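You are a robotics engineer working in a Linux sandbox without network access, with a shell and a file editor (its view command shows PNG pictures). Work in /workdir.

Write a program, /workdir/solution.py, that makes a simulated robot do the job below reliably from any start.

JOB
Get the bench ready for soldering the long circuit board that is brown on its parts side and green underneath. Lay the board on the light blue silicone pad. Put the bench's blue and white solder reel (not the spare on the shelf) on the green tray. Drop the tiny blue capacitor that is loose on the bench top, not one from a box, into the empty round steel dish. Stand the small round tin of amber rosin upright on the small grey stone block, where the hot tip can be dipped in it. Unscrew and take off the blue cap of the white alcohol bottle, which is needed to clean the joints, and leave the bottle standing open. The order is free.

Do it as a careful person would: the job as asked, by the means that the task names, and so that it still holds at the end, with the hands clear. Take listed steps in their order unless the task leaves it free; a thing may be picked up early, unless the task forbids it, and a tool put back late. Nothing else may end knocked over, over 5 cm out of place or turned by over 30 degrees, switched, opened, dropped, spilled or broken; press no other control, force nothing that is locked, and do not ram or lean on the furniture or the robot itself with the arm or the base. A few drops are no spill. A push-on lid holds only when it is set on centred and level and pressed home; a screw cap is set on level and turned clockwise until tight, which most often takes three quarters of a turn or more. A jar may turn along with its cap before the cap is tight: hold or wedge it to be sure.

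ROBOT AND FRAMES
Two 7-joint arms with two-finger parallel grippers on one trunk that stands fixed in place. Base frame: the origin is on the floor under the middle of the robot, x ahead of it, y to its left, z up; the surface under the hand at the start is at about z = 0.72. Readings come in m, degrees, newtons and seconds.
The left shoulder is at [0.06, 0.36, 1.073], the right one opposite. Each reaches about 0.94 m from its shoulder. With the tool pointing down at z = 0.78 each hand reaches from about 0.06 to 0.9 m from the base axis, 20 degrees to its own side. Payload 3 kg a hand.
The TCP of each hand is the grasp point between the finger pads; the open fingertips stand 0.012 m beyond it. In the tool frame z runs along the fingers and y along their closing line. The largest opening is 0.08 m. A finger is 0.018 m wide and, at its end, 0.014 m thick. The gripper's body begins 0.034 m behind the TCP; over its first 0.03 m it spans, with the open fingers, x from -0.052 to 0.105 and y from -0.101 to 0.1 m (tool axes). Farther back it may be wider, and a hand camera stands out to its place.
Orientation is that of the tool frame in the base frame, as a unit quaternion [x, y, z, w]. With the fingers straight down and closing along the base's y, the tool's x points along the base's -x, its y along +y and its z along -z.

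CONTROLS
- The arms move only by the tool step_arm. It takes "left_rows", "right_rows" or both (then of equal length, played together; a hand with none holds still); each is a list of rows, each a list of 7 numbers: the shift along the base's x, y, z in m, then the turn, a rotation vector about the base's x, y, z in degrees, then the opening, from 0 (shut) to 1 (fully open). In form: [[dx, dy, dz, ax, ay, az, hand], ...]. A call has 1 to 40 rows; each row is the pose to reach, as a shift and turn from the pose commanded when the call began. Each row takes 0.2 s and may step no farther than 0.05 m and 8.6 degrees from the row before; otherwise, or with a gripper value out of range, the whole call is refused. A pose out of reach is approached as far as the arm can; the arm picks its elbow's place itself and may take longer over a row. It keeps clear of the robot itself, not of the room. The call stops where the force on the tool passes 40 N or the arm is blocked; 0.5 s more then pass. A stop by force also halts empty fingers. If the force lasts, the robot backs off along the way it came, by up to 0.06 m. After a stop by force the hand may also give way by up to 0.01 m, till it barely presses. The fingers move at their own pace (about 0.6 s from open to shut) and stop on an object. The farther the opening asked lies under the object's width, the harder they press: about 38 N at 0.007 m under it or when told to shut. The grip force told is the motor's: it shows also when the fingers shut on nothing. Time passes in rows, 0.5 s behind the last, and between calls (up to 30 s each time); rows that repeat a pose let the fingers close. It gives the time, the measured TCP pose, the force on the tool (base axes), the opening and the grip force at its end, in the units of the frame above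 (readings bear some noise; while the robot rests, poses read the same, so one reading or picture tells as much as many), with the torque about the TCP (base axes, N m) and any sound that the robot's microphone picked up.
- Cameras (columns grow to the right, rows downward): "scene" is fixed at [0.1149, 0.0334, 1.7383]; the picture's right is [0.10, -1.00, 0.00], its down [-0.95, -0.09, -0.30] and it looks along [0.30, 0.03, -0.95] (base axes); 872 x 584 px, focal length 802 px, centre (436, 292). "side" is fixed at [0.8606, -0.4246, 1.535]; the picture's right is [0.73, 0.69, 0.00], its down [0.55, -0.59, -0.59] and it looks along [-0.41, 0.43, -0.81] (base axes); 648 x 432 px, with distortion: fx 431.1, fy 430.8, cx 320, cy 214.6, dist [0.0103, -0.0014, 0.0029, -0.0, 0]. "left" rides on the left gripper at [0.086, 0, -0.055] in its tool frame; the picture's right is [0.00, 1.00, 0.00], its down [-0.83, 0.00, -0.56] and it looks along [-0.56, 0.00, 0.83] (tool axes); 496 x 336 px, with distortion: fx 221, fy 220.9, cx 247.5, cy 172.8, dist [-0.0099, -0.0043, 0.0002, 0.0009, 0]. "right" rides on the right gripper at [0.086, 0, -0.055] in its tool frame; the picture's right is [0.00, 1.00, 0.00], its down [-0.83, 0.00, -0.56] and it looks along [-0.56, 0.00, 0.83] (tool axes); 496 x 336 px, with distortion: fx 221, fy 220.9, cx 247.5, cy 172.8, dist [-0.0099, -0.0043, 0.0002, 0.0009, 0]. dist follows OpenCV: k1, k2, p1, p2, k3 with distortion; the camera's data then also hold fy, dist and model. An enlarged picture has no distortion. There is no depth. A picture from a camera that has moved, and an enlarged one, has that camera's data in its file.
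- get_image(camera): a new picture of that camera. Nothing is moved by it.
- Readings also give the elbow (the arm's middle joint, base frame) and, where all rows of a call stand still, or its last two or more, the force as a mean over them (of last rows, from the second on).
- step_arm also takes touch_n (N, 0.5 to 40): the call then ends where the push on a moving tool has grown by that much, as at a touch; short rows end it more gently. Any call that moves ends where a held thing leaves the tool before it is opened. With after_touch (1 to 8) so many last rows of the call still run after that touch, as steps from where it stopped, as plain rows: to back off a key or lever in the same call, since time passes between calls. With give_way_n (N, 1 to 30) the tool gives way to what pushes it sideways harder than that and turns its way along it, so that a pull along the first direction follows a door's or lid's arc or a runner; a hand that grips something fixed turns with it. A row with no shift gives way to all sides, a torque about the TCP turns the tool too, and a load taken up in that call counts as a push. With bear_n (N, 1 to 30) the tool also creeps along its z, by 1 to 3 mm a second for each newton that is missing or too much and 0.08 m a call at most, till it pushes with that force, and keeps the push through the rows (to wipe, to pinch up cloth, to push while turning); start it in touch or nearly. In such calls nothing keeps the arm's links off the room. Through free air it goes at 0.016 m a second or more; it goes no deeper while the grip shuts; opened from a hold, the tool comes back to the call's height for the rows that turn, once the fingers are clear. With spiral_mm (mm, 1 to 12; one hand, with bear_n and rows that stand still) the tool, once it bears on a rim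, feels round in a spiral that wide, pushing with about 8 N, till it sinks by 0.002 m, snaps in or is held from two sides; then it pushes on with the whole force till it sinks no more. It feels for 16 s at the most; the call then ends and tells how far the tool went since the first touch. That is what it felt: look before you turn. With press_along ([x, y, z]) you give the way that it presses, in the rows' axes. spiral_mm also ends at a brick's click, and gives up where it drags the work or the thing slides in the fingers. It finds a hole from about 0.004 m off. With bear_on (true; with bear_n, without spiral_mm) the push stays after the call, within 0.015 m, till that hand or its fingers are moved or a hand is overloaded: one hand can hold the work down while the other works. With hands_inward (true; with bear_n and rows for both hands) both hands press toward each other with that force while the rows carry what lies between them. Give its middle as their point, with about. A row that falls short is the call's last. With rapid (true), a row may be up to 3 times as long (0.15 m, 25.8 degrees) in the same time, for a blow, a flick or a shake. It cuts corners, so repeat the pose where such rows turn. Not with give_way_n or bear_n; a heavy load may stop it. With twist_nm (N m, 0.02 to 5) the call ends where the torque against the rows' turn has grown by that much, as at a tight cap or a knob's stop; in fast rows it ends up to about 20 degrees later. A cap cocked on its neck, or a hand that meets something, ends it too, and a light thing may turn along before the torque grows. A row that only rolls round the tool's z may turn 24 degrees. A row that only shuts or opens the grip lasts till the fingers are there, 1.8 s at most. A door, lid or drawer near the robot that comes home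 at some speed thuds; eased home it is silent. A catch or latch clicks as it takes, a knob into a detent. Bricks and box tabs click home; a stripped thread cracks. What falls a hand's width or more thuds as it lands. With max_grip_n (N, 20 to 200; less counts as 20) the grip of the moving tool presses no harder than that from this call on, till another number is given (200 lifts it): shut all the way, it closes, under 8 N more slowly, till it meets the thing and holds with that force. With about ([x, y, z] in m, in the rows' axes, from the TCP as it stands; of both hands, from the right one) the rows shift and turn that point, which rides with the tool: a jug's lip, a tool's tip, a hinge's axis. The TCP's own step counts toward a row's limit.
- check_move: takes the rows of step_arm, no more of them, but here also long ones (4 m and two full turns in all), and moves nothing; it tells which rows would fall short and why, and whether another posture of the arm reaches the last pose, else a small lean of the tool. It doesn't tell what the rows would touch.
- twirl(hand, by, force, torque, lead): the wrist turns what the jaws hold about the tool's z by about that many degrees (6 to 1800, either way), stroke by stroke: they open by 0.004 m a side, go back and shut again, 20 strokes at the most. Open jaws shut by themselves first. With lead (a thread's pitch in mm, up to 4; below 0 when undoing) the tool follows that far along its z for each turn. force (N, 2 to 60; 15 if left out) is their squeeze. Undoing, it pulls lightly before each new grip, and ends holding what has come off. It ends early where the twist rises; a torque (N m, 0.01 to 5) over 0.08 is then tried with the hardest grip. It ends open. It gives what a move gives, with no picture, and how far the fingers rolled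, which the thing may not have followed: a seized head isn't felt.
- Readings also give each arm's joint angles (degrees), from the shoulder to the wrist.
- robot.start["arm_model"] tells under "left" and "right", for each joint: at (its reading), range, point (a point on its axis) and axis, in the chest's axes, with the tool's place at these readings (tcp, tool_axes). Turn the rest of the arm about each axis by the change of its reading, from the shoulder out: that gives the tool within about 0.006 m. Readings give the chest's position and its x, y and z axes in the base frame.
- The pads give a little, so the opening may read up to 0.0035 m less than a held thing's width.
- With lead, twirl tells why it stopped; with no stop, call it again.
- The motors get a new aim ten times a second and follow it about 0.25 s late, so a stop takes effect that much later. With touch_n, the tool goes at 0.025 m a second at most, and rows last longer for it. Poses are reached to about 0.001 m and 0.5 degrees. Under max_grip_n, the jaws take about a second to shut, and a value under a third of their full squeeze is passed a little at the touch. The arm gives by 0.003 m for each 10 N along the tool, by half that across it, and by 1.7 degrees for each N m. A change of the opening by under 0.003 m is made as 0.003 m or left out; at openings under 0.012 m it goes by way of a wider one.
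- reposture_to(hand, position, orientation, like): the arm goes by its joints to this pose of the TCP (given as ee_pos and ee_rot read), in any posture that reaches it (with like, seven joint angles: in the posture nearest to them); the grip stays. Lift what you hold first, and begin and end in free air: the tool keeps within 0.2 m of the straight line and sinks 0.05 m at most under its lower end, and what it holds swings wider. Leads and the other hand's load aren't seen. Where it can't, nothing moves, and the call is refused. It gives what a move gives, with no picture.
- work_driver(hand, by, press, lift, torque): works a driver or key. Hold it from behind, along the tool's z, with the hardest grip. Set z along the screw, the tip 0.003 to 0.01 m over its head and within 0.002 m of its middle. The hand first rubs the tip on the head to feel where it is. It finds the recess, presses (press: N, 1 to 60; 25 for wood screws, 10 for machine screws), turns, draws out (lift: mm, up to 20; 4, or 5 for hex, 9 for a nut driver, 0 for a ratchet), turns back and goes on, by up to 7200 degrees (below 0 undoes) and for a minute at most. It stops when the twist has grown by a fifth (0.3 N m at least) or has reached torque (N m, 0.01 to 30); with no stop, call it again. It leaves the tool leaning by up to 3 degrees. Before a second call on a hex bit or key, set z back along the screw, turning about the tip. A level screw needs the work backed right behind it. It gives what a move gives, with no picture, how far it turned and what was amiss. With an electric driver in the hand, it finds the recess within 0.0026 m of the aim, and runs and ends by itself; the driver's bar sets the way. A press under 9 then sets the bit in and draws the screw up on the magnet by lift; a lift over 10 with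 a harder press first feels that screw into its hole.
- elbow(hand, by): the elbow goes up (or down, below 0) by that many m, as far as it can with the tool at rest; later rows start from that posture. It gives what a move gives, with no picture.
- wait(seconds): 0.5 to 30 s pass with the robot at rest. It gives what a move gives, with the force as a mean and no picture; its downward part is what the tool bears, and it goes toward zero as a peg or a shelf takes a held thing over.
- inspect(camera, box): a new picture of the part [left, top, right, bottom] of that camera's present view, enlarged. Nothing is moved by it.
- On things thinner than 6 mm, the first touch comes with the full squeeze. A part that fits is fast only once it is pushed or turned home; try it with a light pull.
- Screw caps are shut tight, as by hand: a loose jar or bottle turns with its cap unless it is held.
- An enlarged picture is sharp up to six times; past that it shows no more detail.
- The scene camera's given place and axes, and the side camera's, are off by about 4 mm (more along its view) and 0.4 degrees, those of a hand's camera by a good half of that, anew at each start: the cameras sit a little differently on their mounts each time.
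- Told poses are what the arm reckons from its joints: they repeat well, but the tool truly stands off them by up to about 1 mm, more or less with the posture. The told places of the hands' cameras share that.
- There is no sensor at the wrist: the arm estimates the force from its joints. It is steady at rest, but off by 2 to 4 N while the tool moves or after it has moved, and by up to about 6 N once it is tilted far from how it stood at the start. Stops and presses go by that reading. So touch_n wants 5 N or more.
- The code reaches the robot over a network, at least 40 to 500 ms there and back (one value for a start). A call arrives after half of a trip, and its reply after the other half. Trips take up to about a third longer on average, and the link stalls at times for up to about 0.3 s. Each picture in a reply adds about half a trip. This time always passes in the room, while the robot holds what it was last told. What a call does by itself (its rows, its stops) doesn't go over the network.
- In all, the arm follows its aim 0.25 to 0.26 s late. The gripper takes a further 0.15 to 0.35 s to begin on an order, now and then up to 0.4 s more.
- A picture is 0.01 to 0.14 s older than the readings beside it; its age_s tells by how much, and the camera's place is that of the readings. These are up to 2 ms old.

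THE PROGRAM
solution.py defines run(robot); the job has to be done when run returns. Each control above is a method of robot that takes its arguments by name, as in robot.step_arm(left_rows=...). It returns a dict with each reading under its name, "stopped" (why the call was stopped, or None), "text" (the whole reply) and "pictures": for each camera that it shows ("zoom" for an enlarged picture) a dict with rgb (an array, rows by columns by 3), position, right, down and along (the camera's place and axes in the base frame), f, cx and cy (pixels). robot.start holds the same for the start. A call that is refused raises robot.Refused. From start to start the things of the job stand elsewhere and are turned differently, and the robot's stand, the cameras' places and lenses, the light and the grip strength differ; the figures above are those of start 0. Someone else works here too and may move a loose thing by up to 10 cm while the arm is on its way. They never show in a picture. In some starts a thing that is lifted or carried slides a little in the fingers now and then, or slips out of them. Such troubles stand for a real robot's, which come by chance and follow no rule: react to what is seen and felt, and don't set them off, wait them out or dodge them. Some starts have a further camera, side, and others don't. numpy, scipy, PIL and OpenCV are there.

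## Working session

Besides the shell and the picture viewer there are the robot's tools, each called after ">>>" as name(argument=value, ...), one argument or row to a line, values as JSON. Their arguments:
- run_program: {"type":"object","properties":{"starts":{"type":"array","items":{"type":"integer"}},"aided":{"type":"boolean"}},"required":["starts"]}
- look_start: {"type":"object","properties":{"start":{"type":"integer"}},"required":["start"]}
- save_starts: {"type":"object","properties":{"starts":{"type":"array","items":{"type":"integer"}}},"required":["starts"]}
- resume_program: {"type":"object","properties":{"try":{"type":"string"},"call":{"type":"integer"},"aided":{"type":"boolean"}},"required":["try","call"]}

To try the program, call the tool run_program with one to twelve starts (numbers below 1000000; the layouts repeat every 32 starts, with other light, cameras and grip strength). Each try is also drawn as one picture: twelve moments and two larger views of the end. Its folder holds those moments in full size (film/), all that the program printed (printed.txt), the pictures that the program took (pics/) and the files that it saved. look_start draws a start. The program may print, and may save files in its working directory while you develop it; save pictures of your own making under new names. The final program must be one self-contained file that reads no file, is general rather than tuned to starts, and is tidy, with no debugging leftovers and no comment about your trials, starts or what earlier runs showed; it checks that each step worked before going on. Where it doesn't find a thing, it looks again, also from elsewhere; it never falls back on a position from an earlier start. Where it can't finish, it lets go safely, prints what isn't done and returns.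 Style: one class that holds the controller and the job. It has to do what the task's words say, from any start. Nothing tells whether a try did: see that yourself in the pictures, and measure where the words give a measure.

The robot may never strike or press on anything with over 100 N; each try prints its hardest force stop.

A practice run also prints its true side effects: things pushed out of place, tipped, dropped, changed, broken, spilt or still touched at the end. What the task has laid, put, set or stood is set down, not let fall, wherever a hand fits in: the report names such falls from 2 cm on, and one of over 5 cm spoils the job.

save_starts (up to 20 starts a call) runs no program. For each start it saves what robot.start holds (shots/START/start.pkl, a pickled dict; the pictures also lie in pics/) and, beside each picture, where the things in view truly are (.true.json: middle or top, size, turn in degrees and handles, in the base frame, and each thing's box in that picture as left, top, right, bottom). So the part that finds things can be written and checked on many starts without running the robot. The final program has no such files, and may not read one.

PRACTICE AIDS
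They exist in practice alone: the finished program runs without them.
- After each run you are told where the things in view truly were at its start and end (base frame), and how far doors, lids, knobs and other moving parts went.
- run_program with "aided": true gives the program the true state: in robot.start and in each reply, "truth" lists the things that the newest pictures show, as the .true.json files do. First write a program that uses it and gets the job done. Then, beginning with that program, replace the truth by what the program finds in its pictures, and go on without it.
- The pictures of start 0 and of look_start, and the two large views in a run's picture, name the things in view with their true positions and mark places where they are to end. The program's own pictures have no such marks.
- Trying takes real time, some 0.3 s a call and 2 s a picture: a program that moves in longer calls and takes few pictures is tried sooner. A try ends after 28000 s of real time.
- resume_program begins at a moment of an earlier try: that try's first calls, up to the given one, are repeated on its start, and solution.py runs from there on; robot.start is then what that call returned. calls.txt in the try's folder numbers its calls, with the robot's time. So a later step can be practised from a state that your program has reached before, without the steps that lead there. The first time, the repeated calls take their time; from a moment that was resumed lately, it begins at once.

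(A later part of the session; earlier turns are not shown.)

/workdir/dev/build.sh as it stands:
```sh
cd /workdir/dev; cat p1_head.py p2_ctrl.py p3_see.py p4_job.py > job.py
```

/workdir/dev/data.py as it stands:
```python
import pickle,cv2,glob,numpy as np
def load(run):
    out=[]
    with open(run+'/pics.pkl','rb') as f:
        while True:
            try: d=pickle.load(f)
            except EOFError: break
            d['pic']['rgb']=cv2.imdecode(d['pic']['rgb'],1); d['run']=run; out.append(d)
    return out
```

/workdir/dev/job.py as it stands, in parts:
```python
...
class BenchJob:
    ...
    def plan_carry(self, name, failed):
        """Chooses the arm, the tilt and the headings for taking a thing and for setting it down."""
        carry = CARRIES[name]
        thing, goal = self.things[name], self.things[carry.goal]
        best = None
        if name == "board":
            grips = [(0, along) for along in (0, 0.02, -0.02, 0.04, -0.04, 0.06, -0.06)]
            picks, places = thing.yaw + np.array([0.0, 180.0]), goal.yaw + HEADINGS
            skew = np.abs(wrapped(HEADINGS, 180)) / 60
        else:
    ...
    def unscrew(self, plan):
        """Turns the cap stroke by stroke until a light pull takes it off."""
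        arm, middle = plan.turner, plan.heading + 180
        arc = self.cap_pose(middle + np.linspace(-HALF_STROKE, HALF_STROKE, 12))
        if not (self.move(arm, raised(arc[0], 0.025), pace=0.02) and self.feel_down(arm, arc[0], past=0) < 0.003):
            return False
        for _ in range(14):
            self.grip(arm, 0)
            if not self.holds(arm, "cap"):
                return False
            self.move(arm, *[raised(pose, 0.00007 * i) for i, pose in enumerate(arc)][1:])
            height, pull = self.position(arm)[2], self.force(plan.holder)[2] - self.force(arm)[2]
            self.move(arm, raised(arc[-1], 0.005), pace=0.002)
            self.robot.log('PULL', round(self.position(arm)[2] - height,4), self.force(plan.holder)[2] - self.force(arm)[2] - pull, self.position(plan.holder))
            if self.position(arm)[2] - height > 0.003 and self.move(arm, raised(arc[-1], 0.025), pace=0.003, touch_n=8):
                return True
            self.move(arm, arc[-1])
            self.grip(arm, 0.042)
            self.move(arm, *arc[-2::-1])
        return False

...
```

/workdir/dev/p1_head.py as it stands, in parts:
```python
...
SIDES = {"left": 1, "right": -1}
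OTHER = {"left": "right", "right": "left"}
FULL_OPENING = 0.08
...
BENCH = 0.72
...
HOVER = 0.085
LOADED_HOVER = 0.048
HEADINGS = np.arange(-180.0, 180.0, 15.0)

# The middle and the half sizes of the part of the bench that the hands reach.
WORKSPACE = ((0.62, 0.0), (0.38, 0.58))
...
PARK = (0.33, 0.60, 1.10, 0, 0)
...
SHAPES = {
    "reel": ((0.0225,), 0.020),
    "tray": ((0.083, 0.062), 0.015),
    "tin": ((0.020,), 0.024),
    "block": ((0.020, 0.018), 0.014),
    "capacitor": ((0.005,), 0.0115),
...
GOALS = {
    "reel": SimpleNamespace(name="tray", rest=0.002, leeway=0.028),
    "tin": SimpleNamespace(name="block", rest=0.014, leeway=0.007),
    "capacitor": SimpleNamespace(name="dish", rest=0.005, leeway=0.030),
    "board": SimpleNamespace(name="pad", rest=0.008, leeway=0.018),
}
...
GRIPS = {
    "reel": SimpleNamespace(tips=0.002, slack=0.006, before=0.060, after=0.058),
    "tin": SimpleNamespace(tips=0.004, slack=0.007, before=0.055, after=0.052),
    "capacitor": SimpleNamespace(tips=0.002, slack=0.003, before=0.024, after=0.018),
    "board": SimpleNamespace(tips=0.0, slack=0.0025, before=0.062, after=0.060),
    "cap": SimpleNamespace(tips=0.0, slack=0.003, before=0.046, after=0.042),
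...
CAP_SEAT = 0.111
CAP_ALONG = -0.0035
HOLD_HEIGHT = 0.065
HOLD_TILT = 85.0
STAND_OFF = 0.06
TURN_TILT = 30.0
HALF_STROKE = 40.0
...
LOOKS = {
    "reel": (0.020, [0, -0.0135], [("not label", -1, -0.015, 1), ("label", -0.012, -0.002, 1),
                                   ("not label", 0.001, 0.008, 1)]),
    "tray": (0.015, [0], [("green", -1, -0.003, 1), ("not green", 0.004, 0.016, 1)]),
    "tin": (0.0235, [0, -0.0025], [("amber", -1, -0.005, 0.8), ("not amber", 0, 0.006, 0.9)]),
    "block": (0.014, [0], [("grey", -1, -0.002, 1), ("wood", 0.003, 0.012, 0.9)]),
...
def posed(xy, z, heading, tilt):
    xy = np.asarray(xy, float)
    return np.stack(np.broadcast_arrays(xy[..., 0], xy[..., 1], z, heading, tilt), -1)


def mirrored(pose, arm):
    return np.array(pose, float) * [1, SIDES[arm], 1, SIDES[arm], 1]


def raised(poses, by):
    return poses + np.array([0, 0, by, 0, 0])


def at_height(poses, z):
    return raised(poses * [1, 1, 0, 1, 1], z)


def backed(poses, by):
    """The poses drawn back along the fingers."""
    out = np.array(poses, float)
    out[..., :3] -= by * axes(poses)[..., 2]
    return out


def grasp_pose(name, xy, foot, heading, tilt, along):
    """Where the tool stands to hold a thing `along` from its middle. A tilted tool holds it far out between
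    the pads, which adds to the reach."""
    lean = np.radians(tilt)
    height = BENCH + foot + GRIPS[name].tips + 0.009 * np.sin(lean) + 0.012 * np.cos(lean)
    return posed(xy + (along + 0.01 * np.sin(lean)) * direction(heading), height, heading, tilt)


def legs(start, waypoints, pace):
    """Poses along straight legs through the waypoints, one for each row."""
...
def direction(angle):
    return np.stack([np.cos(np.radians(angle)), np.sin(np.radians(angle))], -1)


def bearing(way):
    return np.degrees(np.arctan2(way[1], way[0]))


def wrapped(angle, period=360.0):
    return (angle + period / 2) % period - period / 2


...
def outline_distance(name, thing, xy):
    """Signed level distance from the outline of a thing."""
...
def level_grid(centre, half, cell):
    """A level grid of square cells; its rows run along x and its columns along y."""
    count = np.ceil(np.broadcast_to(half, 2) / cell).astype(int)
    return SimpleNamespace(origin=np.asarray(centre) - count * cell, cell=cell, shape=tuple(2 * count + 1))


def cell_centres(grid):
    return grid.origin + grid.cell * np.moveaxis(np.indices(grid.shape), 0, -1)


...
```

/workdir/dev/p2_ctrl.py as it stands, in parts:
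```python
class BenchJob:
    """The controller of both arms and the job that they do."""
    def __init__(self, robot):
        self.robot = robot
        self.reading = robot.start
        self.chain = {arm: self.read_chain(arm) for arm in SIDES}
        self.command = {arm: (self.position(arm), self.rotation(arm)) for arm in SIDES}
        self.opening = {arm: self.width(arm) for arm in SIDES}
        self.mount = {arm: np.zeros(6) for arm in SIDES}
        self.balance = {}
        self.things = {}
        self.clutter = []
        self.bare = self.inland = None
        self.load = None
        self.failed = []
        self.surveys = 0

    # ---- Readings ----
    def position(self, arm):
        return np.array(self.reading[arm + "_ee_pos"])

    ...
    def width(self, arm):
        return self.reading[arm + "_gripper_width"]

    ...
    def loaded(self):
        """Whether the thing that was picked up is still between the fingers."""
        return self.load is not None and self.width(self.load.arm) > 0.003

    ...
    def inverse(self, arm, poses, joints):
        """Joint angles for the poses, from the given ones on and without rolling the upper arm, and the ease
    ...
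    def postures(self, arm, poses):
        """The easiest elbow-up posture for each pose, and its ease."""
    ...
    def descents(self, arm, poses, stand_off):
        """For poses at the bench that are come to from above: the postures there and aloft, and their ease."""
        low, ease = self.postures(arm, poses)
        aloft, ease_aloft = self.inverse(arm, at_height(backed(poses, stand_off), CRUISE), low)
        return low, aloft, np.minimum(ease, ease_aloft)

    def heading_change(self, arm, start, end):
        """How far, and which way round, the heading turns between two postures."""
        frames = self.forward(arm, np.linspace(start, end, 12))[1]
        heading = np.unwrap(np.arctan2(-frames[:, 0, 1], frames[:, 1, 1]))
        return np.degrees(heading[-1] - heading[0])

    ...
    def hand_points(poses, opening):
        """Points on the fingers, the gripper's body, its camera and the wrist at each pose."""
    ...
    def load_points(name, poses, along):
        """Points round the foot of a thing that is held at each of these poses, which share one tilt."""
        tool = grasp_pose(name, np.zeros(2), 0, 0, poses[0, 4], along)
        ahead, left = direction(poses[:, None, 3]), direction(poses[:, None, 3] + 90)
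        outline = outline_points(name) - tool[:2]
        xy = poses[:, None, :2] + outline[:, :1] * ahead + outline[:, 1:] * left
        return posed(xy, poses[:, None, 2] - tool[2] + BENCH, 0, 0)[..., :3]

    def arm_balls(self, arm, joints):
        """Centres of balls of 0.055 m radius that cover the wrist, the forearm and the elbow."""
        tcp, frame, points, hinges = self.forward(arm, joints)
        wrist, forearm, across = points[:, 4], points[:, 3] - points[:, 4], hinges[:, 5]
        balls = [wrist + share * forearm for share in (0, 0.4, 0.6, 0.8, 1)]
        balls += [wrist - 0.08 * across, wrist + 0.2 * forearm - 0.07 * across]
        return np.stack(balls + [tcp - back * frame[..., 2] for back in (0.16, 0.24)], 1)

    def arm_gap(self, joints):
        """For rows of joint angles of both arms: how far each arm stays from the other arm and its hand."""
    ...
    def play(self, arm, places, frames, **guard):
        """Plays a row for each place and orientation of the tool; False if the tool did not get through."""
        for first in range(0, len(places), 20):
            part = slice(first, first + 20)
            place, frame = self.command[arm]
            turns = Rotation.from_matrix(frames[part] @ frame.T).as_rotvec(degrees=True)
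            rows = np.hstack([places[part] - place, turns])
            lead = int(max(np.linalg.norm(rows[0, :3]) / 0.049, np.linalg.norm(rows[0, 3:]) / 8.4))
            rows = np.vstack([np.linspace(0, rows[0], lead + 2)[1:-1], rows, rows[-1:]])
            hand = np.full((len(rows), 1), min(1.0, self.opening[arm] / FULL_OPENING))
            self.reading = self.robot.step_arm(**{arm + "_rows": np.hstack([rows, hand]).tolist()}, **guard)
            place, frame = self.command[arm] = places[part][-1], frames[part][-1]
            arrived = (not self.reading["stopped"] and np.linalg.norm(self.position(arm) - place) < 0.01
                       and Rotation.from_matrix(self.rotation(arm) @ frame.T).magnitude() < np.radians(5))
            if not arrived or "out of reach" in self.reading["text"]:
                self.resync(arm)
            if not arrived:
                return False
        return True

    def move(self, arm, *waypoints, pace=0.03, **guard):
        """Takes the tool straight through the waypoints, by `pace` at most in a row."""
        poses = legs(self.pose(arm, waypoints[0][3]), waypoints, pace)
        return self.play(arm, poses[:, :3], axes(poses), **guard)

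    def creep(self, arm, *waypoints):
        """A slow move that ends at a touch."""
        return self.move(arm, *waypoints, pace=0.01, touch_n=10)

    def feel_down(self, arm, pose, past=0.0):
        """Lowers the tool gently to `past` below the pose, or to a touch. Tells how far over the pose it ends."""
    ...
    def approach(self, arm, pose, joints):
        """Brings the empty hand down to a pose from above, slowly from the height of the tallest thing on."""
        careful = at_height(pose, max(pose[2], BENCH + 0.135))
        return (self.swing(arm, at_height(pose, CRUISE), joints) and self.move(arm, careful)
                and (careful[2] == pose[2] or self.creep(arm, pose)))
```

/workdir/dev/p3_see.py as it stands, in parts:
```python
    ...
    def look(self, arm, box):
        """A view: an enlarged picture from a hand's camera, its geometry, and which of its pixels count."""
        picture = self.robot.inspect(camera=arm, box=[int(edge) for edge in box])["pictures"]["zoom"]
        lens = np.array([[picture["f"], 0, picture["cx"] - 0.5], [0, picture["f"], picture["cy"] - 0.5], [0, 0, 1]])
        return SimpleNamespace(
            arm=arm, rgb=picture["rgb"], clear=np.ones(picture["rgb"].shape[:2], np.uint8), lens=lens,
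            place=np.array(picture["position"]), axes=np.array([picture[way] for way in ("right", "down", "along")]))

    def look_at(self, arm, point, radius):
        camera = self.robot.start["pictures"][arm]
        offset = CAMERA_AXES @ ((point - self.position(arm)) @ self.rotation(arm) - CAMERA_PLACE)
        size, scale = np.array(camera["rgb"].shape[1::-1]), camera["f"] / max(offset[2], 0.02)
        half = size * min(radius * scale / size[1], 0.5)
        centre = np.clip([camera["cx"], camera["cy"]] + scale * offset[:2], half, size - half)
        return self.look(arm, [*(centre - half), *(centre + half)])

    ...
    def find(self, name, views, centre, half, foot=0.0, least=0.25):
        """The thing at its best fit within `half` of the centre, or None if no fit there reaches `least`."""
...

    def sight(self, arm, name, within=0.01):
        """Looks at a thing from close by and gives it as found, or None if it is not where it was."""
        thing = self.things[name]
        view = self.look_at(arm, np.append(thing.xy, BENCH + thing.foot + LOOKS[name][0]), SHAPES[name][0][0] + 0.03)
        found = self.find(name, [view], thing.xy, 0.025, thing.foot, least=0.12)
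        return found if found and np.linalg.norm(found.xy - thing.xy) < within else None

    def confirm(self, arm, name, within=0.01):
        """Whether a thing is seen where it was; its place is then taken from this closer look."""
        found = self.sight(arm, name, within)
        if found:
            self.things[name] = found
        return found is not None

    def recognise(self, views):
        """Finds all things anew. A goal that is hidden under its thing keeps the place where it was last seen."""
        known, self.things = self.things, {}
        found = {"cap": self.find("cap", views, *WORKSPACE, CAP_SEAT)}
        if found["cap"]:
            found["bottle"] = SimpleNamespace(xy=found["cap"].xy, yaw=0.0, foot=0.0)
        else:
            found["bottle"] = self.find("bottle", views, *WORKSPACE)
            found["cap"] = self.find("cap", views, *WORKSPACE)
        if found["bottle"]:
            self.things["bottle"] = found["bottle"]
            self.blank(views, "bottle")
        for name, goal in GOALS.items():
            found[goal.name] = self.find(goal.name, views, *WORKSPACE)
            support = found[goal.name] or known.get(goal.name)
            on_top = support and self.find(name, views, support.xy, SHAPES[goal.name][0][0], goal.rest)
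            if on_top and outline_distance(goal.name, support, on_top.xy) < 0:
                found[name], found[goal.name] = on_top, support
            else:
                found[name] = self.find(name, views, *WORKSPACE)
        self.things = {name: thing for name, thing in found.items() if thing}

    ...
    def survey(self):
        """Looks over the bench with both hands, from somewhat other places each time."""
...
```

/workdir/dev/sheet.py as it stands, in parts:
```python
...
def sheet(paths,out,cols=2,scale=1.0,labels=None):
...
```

```bash
cd /workdir/dev; cat > p4_job.py <<'E'
    # ---- Carrying ----

    @staticmethod
    def mark(gap, ease):
        """0 for a pose with plenty of free space and ease, and the lower the less it has of either."""
        return (np.interp(gap, [-0.02, 0, 0.005, 0.012, 0.03], [-20, -4, -1.2, -0.3, 0])
                + np.interp(ease, [-12, -8, 0, 10, 20, 35, 50], [-99, -8, -4, -1.8, -0.8, -0.2, 0]))

    def rate(self, arm, poses, opening, skip, load=None):
        """For poses at the bench: the postures there and aloft, and a mark for each."""
        low, aloft, ease = self.descents(arm, poses, HOVER)
        stages = np.stack([poses, raised(poses, 0.025), backed(poses, HOVER)], 1)
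        gaps = [self.gap(self.hand_points(stages, opening), skip).min(1), self.gap(self.arm_balls(arm, low)) - 0.05]
        if load is not None:
            gaps.append(self.gap(load, skip) + 0.003)
        return low, aloft, self.mark(np.min(gaps, 0), ease)

    def grudge(self, name, arm, headings, field):
        """How much speaks against these headings of an arm because attempts like them have failed."""
        return sum(0.2 + 0.6 * (np.abs(wrapped(headings - getattr(plan, field))) < 25)
                   for plan in self.failed if (plan.name, plan.arm) == (name, arm))

    def plan_carry(self, name):
        """Chooses the arm, the tilt and the headings for taking a thing and for setting it down."""
        goal, grip = GOALS[name], GRIPS[name]
        thing, support = self.things[name], self.things[goal.name]
        holds, picks, places, skew = [(tilt, 0) for tilt in (0, 15, 25, 35, 42, 50)], HEADINGS, HEADINGS, 0
        if name == "board":
            holds = [(0, along) for along in (0, 0.02, -0.02, 0.04, -0.04, 0.06, -0.06)]
            picks, places = thing.yaw + np.array([0.0, 180.0]), support.yaw + HEADINGS
            skew = np.abs(wrapped(HEADINGS, 180)) / 40
        elif name == "reel":
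            picks = thing.yaw + HEADINGS[np.abs(wrapped(HEADINGS, 180)) <= 30]  # The fingers pass beside the wire.
        best = None
        for (tilt, along), arm in product(holds, SIDES):
            awkward = tilt / 40 + 30 * abs(along)
            stretch = np.linalg.norm([thing.xy, support.xy] - self.chain[arm].point[0, :2], axis=1).max()
            if best and best.mark > -awkward - 0.1 or stretch > 0.82 + tilt / 350 + abs(along):
                continue
            pick = grasp_pose(name, thing.xy, thing.foot, picks, tilt, along)
            place = grasp_pose(name, support.xy, goal.rest, places, tilt, along)
            both = [name, goal.name]
            pick_joints, aloft, pick_mark = self.rate(arm, pick, grip.before, both if thing.foot else [name])
            place_joints, _, place_mark = self.rate(arm, place, grip.after, both, self.load_points(name, place, along))
            pick_mark -= self.grudge(name, arm, picks, "pick")
            place_mark -= self.grudge(name, arm, places, "place") + skew
            marks = pick_mark[:, None] + place_mark - 0.1 * np.abs(pick_joints[:, 6:] - place_joints[:, 6]) - awkward
            i, j = np.unravel_index(marks.argmax(), marks.shape)
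            if marks[i, j] > (best.mark if best else -25):
                turn = self.heading_change(arm, pick_joints[i], place_joints[j])
                best = SimpleNamespace(name=name, arm=arm, tilt=tilt, along=along, pick=picks[i],
                                       place=picks[i] + turn, joints=aloft[i], mark=marks[i, j])
        return best

    def pick_pose(self, plan):
        thing = self.things[plan.name]
        heading = plan.pick + (wrapped(thing.yaw - plan.pick, 180) if plan.name == "board" else 0)
        return grasp_pose(plan.name, thing.xy, thing.foot, heading, plan.tilt, plan.along)

    def rest_pose(self, xy, foot, heading):
        """Where the tool stands when the held thing rests at a place."""
        return grasp_pose(self.load.name, xy, foot + self.load.higher, heading, self.load.tilt, self.load.along)

    def pick(self, plan):
        """Takes a thing up, after a look from above and another just before the fingers go round it."""
        name, arm, grip = plan.name, plan.arm, GRIPS[plan.name]
        self.opening[arm] = grip.before
        if not (self.park(OTHER[arm]) and self.approach(arm, backed(self.pick_pose(plan), HOVER), plan.joints)
                and self.confirm(arm, name)):
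            return False
        pose = self.pick_pose(plan)
        if not (self.creep(arm, raised(pose, 0.03)) and self.confirm(arm, name, adopt=False)):
            return False
        on_wood = name == "board" and not self.things[name].foot  # The thin board is pinched right at the wood.
        over = self.feel_down(arm, pose, past=0.003 * on_wood)
        if over > grip.slack:
            return False
        higher = over + 0.002 if over > 0.0015 and not on_wood else 0.0
        if higher:
            self.move(arm, raised(pose, higher))
        self.grip(arm, 0)
        if not self.holds(arm, name):
            self.grip(arm, grip.before)
            return False
        self.load = SimpleNamespace(name=name, arm=arm, tilt=plan.tilt, along=plan.along, heading=pose[3], higher=higher)
        return self.move(arm, raised(pose, 0.03), pace=0.008) and self.loaded()

    def way_to(self, end):
        """The corners of a way for the held thing: round what is tall, and no higher than the rest calls for."""
        load = self.load
        start = self.pose(load.arm, load.heading)
        across = np.append(direction(bearing(end - start) + 90), [0, 0, 0])
        for lift, aside in product(np.arange(0, 0.13, 0.02), (0, 0.06, -0.06, 0.12, -0.12, 0.2, -0.2)):
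            corners = at_height(np.array([start, (start + end) / 2 + aside * across, end]), max(start[2], end[2]) + lift)
            way = legs(corners[0], corners[1:], 0.015)
            points = np.hstack([self.hand_points(way, self.width(load.arm)), self.load_points(load.name, way, load.along)])
            from_ends = np.minimum(np.arange(len(way)) + 1, np.arange(len(way))[::-1])
            if (self.gap(points, [load.name]) < 0.003 * np.minimum(from_ends, 5)).any():
                continue
            if not aside or self.inland(corners[1:2, :2]) > 0.04 and self.postures(load.arm, corners[1:2])[1] > 12:
                return corners
        return at_height(np.array([start, end]), BENCH + 0.18)

    def haul(self, end):
        corners = self.way_to(end)
        arrived = self.move(self.load.arm, *corners, end, pace=0.025)
        self.load.heading = end[3]
        return arrived and self.loaded()

    def set_down(self, pose):
        """Lowers the held thing till it rests and lets go. It stays in the hand if it finds no rest there."""
        arm, name = self.load.arm, self.load.name
        rests = (self.creep(arm, raised(pose, 0.018)) and -0.0045 < self.feel_down(arm, pose, past=0.006) < 0.016
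                 and self.loaded())
        if rests:
            if not GRIPS[name].tips:
                self.move(arm, raised(self.pose(arm), 0.0012))  # Or the fingertips would drag on what lies under them.
            self.grip(arm, GRIPS[name].after)
            self.load = None
        self.move(arm, raised(pose, 0.04), pace=0.015)
        return rests

    def lookout(self, pose):
        """A pose from which the loaded hand sees the goal. The board hides it unless it is held off to a side."""
        load = self.load
        if load.name != "board":
            return backed(pose, LOADED_HOVER)
        aside, over = np.array([[0.095, -0.095, 0.125, -0.125], [LOADED_HOVER, LOADED_HOVER, 0.135, 0.135]])
        poses = posed(pose[:2] + aside[:, None] * direction(pose[3] + 90), pose[2] + over, *pose[3:])
        marks = self.rate(load.arm, poses, 0.05, ["board"], self.load_points("board", poses, load.along))[2]
        marks -= 20 * over + 2 * np.linalg.norm(poses[:, :3] - self.position(load.arm), axis=1)
        return poses[(marks - 3 * (self.inland(poses[:, :2]) < 0.03)).argmax()]

    def carry(self, plan):
        """One attempt to bring a thing to its goal; True if it is seen there afterwards."""
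        name, arm, goal = plan.name, plan.arm, GOALS[plan.name]
        if not (self.pick(plan)
                and self.haul(self.lookout(self.rest_pose(self.things[goal.name].xy, goal.rest, plan.place)))
                and self.confirm(arm, goal.name, within=0.015)):
            return False
        xy = self.things[goal.name].xy
        pose = self.rest_pose(xy, goal.rest, plan.place)
        if not ((name != "board" or self.haul(raised(pose, 0.03))) and self.set_down(pose)):
            return False
        self.things[name] = SimpleNamespace(xy=xy, yaw=plan.place, foot=goal.rest)
        self.move(arm, backed(pose, HOVER))
        return self.confirm(arm, name, within=goal.leeway)

    def free_spots(self):
        """Poses at which the held thing would rest on bare wood, the best first."""
        load = self.load
        start = self.pose(load.arm, load.heading)
        spots = cell_centres(level_grid(start[:2], 0.25, 0.025)).reshape(-1, 1, 2)
        poses = self.rest_pose(spots, 0.0, start[3] + np.arange(-90, 91, 45)).reshape(-1, 5)
        foot = self.load_points(load.name, poses, load.along)
        room = np.minimum(self.bare(foot[..., :2]).min(1), self.gap(foot, [load.name]))
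        joints, ease = self.inverse(load.arm, poses, np.tile(self.joints(load.arm), (len(poses), 1)))
        gap = np.minimum(self.gap(self.hand_points(poses, GRIPS[load.name].before), [load.name]),
                         self.arm_gap({load.arm: joints, OTHER[load.arm]: self.joints(OTHER[load.arm])[None]}))
        marks = self.mark(np.minimum(gap, room - 0.008), ease) + 20 * np.minimum(self.inland(poses[:, :2]), 0.07)
        marks -= 3 * np.linalg.norm(poses[:, :2] - start[:2], axis=1)
        return poses[np.argsort(0.5 * np.abs(joints - self.joints(load.arm)).max(1) - marks)]

    def put_aside(self):
        """Sets down whatever is held: on bare wood close by or, failing that, gently where the hand is."""
        if self.loaded():
            for pose in self.free_spots()[:30:10]:
                if self.loaded() and self.haul(raised(pose, 0.03)):
                    self.set_down(pose)
        if self.loaded():
            self.creep(self.load.arm, at_height(self.pose(self.load.arm), BENCH + 0.01))
            self.grip(self.load.arm, GRIPS[self.load.name].after)
        self.load = None

    # ---- The bottle ----

    def hold_pose(self, heading):
        return posed(self.things["cap"].xy + 0.003 * direction(heading), BENCH + HOLD_HEIGHT, heading, HOLD_TILT)

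    def cap_pose(self, heading):
        return grasp_pose("cap", self.things["cap"].xy, CAP_SEAT, heading, TURN_TILT, CAP_ALONG)

    def waiting_pose(self, heading):
        """Where the hand with the cap waits while the other one leaves the bottle."""
        return posed(self.things["cap"].xy + 0.08 * direction(heading), BENCH + 0.16, heading, TURN_TILT)

    def plan_opening(self):
        """Chooses the hand that holds the bottle and the side that it comes from, so that both arms have room
        while they come, work and leave."""
        best = None
        hold, skip = self.hold_pose(HEADINGS), ["bottle", "cap"]
        stages = np.stack([backed(hold, by) for by in (0, STAND_OFF / 2, STAND_OFF)], 1)
        room = self.gap(self.hand_points(stages, FULL_OPENING), skip).min(1)
        for holder, turner in OTHER.items():
            parked = {arm: self.postures(arm, mirrored(PARK, arm)[None])[0] for arm in SIDES}
            holding, holder_aloft, holder_ease = self.descents(holder, hold, STAND_OFF)
            behind, behind_ease = self.inverse(holder, backed(hold, STAND_OFF), holding)
            turning, turner_aloft, turner_ease = self.descents(turner, self.cap_pose(HEADINGS + 180), HOVER)
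            waiting, waiting_ease = self.inverse(turner, self.waiting_pose(HEADINGS + 180), turning)
            balls = np.hstack([self.arm_balls(holder, joints) for joints in (holding, behind)])
            eases = [holder_ease, behind_ease, turner_ease, waiting_ease]
            gaps = [room, self.gap(balls, skip) - 0.048, balls[..., 2].min(1) - BENCH - 0.05]
            meetings = [(behind, turner_aloft), (holding, waiting), (holder_aloft, waiting)]
            for stroke in (-HALF_STROKE, HALF_STROKE):
                joints, ease = self.inverse(turner, self.cap_pose(HEADINGS + 180 + stroke), turning)
                eases.append(np.minimum(ease, 90 - np.degrees(np.abs(joints - turning).max(1))))
                meetings.append((holding, joints))
            for share in (0.15, 0.3, 0.5):
                meetings.append((holder_aloft + share * (parked[holder] - holder_aloft), waiting))
                meetings.append((behind, turner_aloft + share * (parked[turner] - turner_aloft)))
            apart = np.min([self.arm_gap({holder: one, turner: other}) for one, other in meetings], 0)
            marks = (self.mark(np.min(gaps, 0), np.min(eases, 0)) - self.grudge("cap", holder, HEADINGS, "pick")
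                     + np.interp(apart, [-0.04, 0, 0.03, 0.06], [-20, -4, -1, 0]))
            i = marks.argmax()
            if marks[i] > (best.mark if best else -15):
                best = SimpleNamespace(name="cap", arm=holder, pick=HEADINGS[i], joints=holder_aloft[i],
                                       turner_joints=turner_aloft[i], mark=marks[i])
        return best

    def turn(self, arm, heading, lift=0.0):
        """Swings the hand round the cap's axis to a heading, or as near as the arm gets, and tells that heading."""
        way = np.sign(heading - self.pose(arm, heading)[3])
        self.move(arm, raised(self.cap_pose(heading), lift))
        if "out of reach" in self.reading["text"]:
            heading = self.pose(arm, heading)[3] - 8 * way
            self.move(arm, raised(self.cap_pose(heading), lift))
        return heading

    def unscrew(self, arm, middle):
        """Turns the cap stroke by stroke until a light pull takes it off."""
        first, last = middle - HALF_STROKE, middle + HALF_STROKE
        pose = self.cap_pose(middle)
        round_cap = self.creep(arm, raised(pose, 0.022)) and self.feel_down(arm, pose) < GRIPS["cap"].slack
        for _ in range(14 * round_cap):
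            first = self.turn(arm, first)
            self.grip(arm, 0)
            if not self.holds(arm, "cap"):
                break
            last = self.turn(arm, last, lift=0.0008)
            pose, height = self.cap_pose(last), self.position(arm)[2]
            self.move(arm, raised(pose, 0.005), pace=0.002)
            follows = self.position(arm)[2] - height > 0.003
            if follows and self.move(arm, raised(pose, 0.025), pace=0.003, touch_n=8):
                self.load = SimpleNamespace(name="cap", arm=arm, tilt=TURN_TILT, along=CAP_ALONG, heading=middle, higher=0)
                self.uncapped = True
                return True
            self.move(arm, pose)
            self.grip(arm, GRIPS["cap"].after)
        self.grip(arm, GRIPS["cap"].before)
        self.move(arm, raised(self.pose(arm), 0.025))
        return False

    def open_bottle(self, plan):
        """One attempt to take the cap off; True if it came off and the holder has left the bottle."""
        holder, turner, facing = plan.arm, OTHER[plan.arm], plan.pick + 180
        behind = backed(self.hold_pose(plan.pick), STAND_OFF)
        self.opening[holder] = FULL_OPENING
        if not (self.park(turner) and self.approach(holder, raised(behind, 0.13), plan.joints)
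                and self.confirm(holder, "cap", adopt=False) and self.creep(holder, behind)):
            return False
        self.opening[turner] = GRIPS["cap"].before
        if not (self.approach(turner, backed(self.cap_pose(facing), HOVER), plan.turner_joints)
                and self.confirm(turner, "cap")):
            self.park(turner)
            return False
        hold = self.hold_pose(plan.pick)
        if self.creep(holder, backed(hold, 0.045), hold):
            self.grip(holder, 0)
        off = self.holds(holder, "bottle") and self.confirm(turner, "cap") and self.unscrew(turner, facing)
        self.move(turner, self.waiting_pose(facing), pace=0.02)
        self.grip(holder, FULL_OPENING)
        self.move(holder, backed(hold, STAND_OFF), pace=0.012)
        return self.park(holder) and off

    # ---- The job ----

    def placed(self, name):
        thing, support = self.things.get(name), self.things.get(GOALS[name].name)
        return bool(thing and support and thing.foot and np.linalg.norm(thing.xy - support.xy) < GOALS[name].leeway)

    def capped(self):
        return "cap" in self.things and self.things["cap"].foot > 0

    def undone(self):
        steps = [f"the {name} is not seen at the {goal.name}" for name, goal in GOALS.items() if not self.placed(name)]
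        if self.capped() or not self.uncapped or "bottle" not in self.things:
            steps.append("the bottle is not seen standing open")
        return steps

    def next_plan(self):
        """The easiest step that is left and not given up. The bottle is opened last, so that it cannot be spilt."""
        worth = [name for name in GRIPS if sum(plan.name == name for plan in self.failed) < ATTEMPTS]
        plans = [self.plan_carry(name) for name, goal in GOALS.items()
                 if name in worth and name in self.things and goal.name in self.things and not self.placed(name)]
        best = max(filter(None, plans), key=lambda plan: plan.mark, default=None)
        return best or (self.plan_opening() if "cap" in worth and self.capped() else None)

    def work(self):
        """Takes step after step until none is left or one fails. Tells whether there was any to take."""
        busy = False
        while plan := self.next_plan():
            busy = True
            self.failed.append(plan)
            worked = self.open_bottle(plan) if plan.name == "cap" else self.carry(plan)
            self.put_aside()
            if worked:
                self.failed.pop()
            if not worked or plan.name == "cap":
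                break
        return busy

    def run(self):
        """Looks and works by turns, until a look shows the job done or a few looks show nothing more to try."""
        idle = 0
        while idle < 3:
            try:
                self.put_aside()
                self.survey()
                if not self.undone():
                    break
                idle += not self.work()
            except self.robot.Refused as refusal:
                print("A call was refused:", refusal)
                idle += 1
        for arm in 2 * list(SIDES):
            self.park(arm)
        print("Not done: " + "; ".join(self.undone()) if self.undone() else "The bench is ready.")


def run(robot):
    BenchJob(robot).run()
E
python - <<'E'
s=open('p3_see.py').read()
a=s.index('    def sight(self'); b=s.index('    def recognise(')
s=s[:a]+'''    def confirm(self, arm, name, within=0.01, adopt=True):
        """Whether a close look shows a thing where it was; with `adopt`, its place is taken from this look.
        A thing that was missed here before, and that a survey has found here since, counts as there."""
        thing = self.things[name]
        view = self.look_at(arm, np.append(thing.xy, BENCH + thing.foot + LOOKS[name][0]), SHAPES[name][0][0] + 0.03)
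        found = self.find(name, [view], thing.xy, 0.025, thing.foot, least=0.12)
        if found and np.linalg.norm(found.xy - thing.xy) < within:
            if adopt:
                self.things[name] = found
            return True
        self.missed.append((name, thing.xy, self.surveys))
        return any(other == name and np.linalg.norm(xy - thing.xy) < 0.005 and surveys < self.surveys
                   for other, xy, surveys in self.missed)

'''+s[b:]
open('p3_see.py','w').write(s)
s=open('p2_ctrl.py').read()
s=s.replace("""        self.surveys = 0
""","""        self.missed = []
        self.surveys = 0
        self.uncapped = False
""")
open('p2_ctrl.py','w').write(s)
s=open('p1_head.py').read()
s=s.replace("HEADINGS = np.arange(-180.0, 180.0, 15.0)\n","HEADINGS = np.arange(-180.0, 180.0, 15.0)\nATTEMPTS = 6\n")
open('p1_head.py','w').write(s)
E
sh build.sh
cat > off.py <<'E'
"""offline harness on recorded pictures"""
import sys,time,pickle,glob,os
from job import *
from data import load
np.set_printoptions(suppress=True,linewidth=200)
def thing(T,n):
    t=T.get(n)
    return t and SimpleNamespace(xy=np.array(t['centre'][:2])-(0.0125*direction(t['yaw']) if n=='reel' else 0),yaw=t['yaw']+dict(pad=90,block=90,reel=-15).get(n,0),foot=max(0,t['foot_top_z'][0]-0.72),tilt=t['tilt'])
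class Fake:
    class Refused(Exception): pass
    def __init__(s): s.start=pickle.load(open('/workdir/shots/5/start.pkl','rb'));s.q=[]
    def inspect(s,camera,box):
        d=next(d for d in s.q if d['cam']==camera);s.q=[e for e in s.q if e is not d];return dict(pictures=dict(zoom=d['pic']))
class Off(BenchJob):
    def park(s,a): return True
    def swing(s,*a): return True
    def map_bench(s,v): s.views=v;super().map_bench(v)
def surveyed(run):
    D=load(run);j=Off(Fake());j.robot.q=[d for d in D if d['tag']=='survey'];j.survey();j.D=D;return j
def show(p): return p and '%s %s t%d a%.2f %d>%d m%.1f'%(p.name[:4],p.arm[0],getattr(p,'tilt',0),getattr(p,'along',0),p.pick,getattr(p,'place',0),p.mark)
def mapim(j):
    g=level_grid(WORKSPACE[0],np.add(WORKSPACE[1],0.03),0.003);xy=cell_centres(g)
    im=np.zeros((*g.shape,3),'u1');im[j.inland(xy)>0]=60;im[j.bare(xy)>0]=(70,100,130);im[j.clutter[0][0](xy)<0]=(0,255,255);im[j.clutter[1][0](xy)<0]=(0,0,255)
    for n,t in j.things.items(): im[np.abs(outline_distance(n,t,xy))<.002]=255
    return im[::-1,::-1].copy()
if __name__=='__main__':
    from sheet import sheet
    ims=[]
    for run in sorted(glob.glob('../runs/009*')):
        t=time.time();j=surveyed(run);t1=time.time();T=[d for d in j.D if d['tag']=='scene'][0]['T']
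        print(run[-3:],'%.0fs'%(t1-t),*['%s %.2f/%.1f'%(n[:4],t.fit,1000*np.linalg.norm(t.xy-thing(T,n).xy)) for n,t in j.things.items() if n!='bottle'],'yaw',[round(wrapped(j.things[n].yaw-thing(T,n).yaw,p)) for n,p in(('reel',360),('board',180),('pad',180))])
        print('   ',*[show(j.plan_carry(n))+' |' for n in GOALS],show(j.plan_opening()),'%.1fs'%(time.time()-t1));ims.append(mapim(j))
    sheet(ims[:8],'../view/a.png',4,0.9)
E
python off.py
```

```text
102 7s cap 0.85/1.5 tray 0.68/2.4 reel 0.93/2.1 bloc 0.61/2.5 tin 0.64/0.7 dish 0.44/5.7 pad 0.90/3.0 boar 0.48/2.9 yaw [12, 0, -1]Traceback (most recent call last):
  File "/workdir/dev/off.py", line 32, in <module>
    print('   ',*[show(j.plan_carry(n))+' |' for n in GOALS],show(j.plan_opening()),'%.1fs'%(time.time()-t1));ims.append(mapim(j))
                       ~~~~~~~~~~~~^^^
  File "/workdir/dev/job.py", line 754, in plan_carry
    thing, support = self.things[name], self.things[goal.name]
                     ~~~~~~~~~~~^^^^^^
KeyError: 'capacitor'
```

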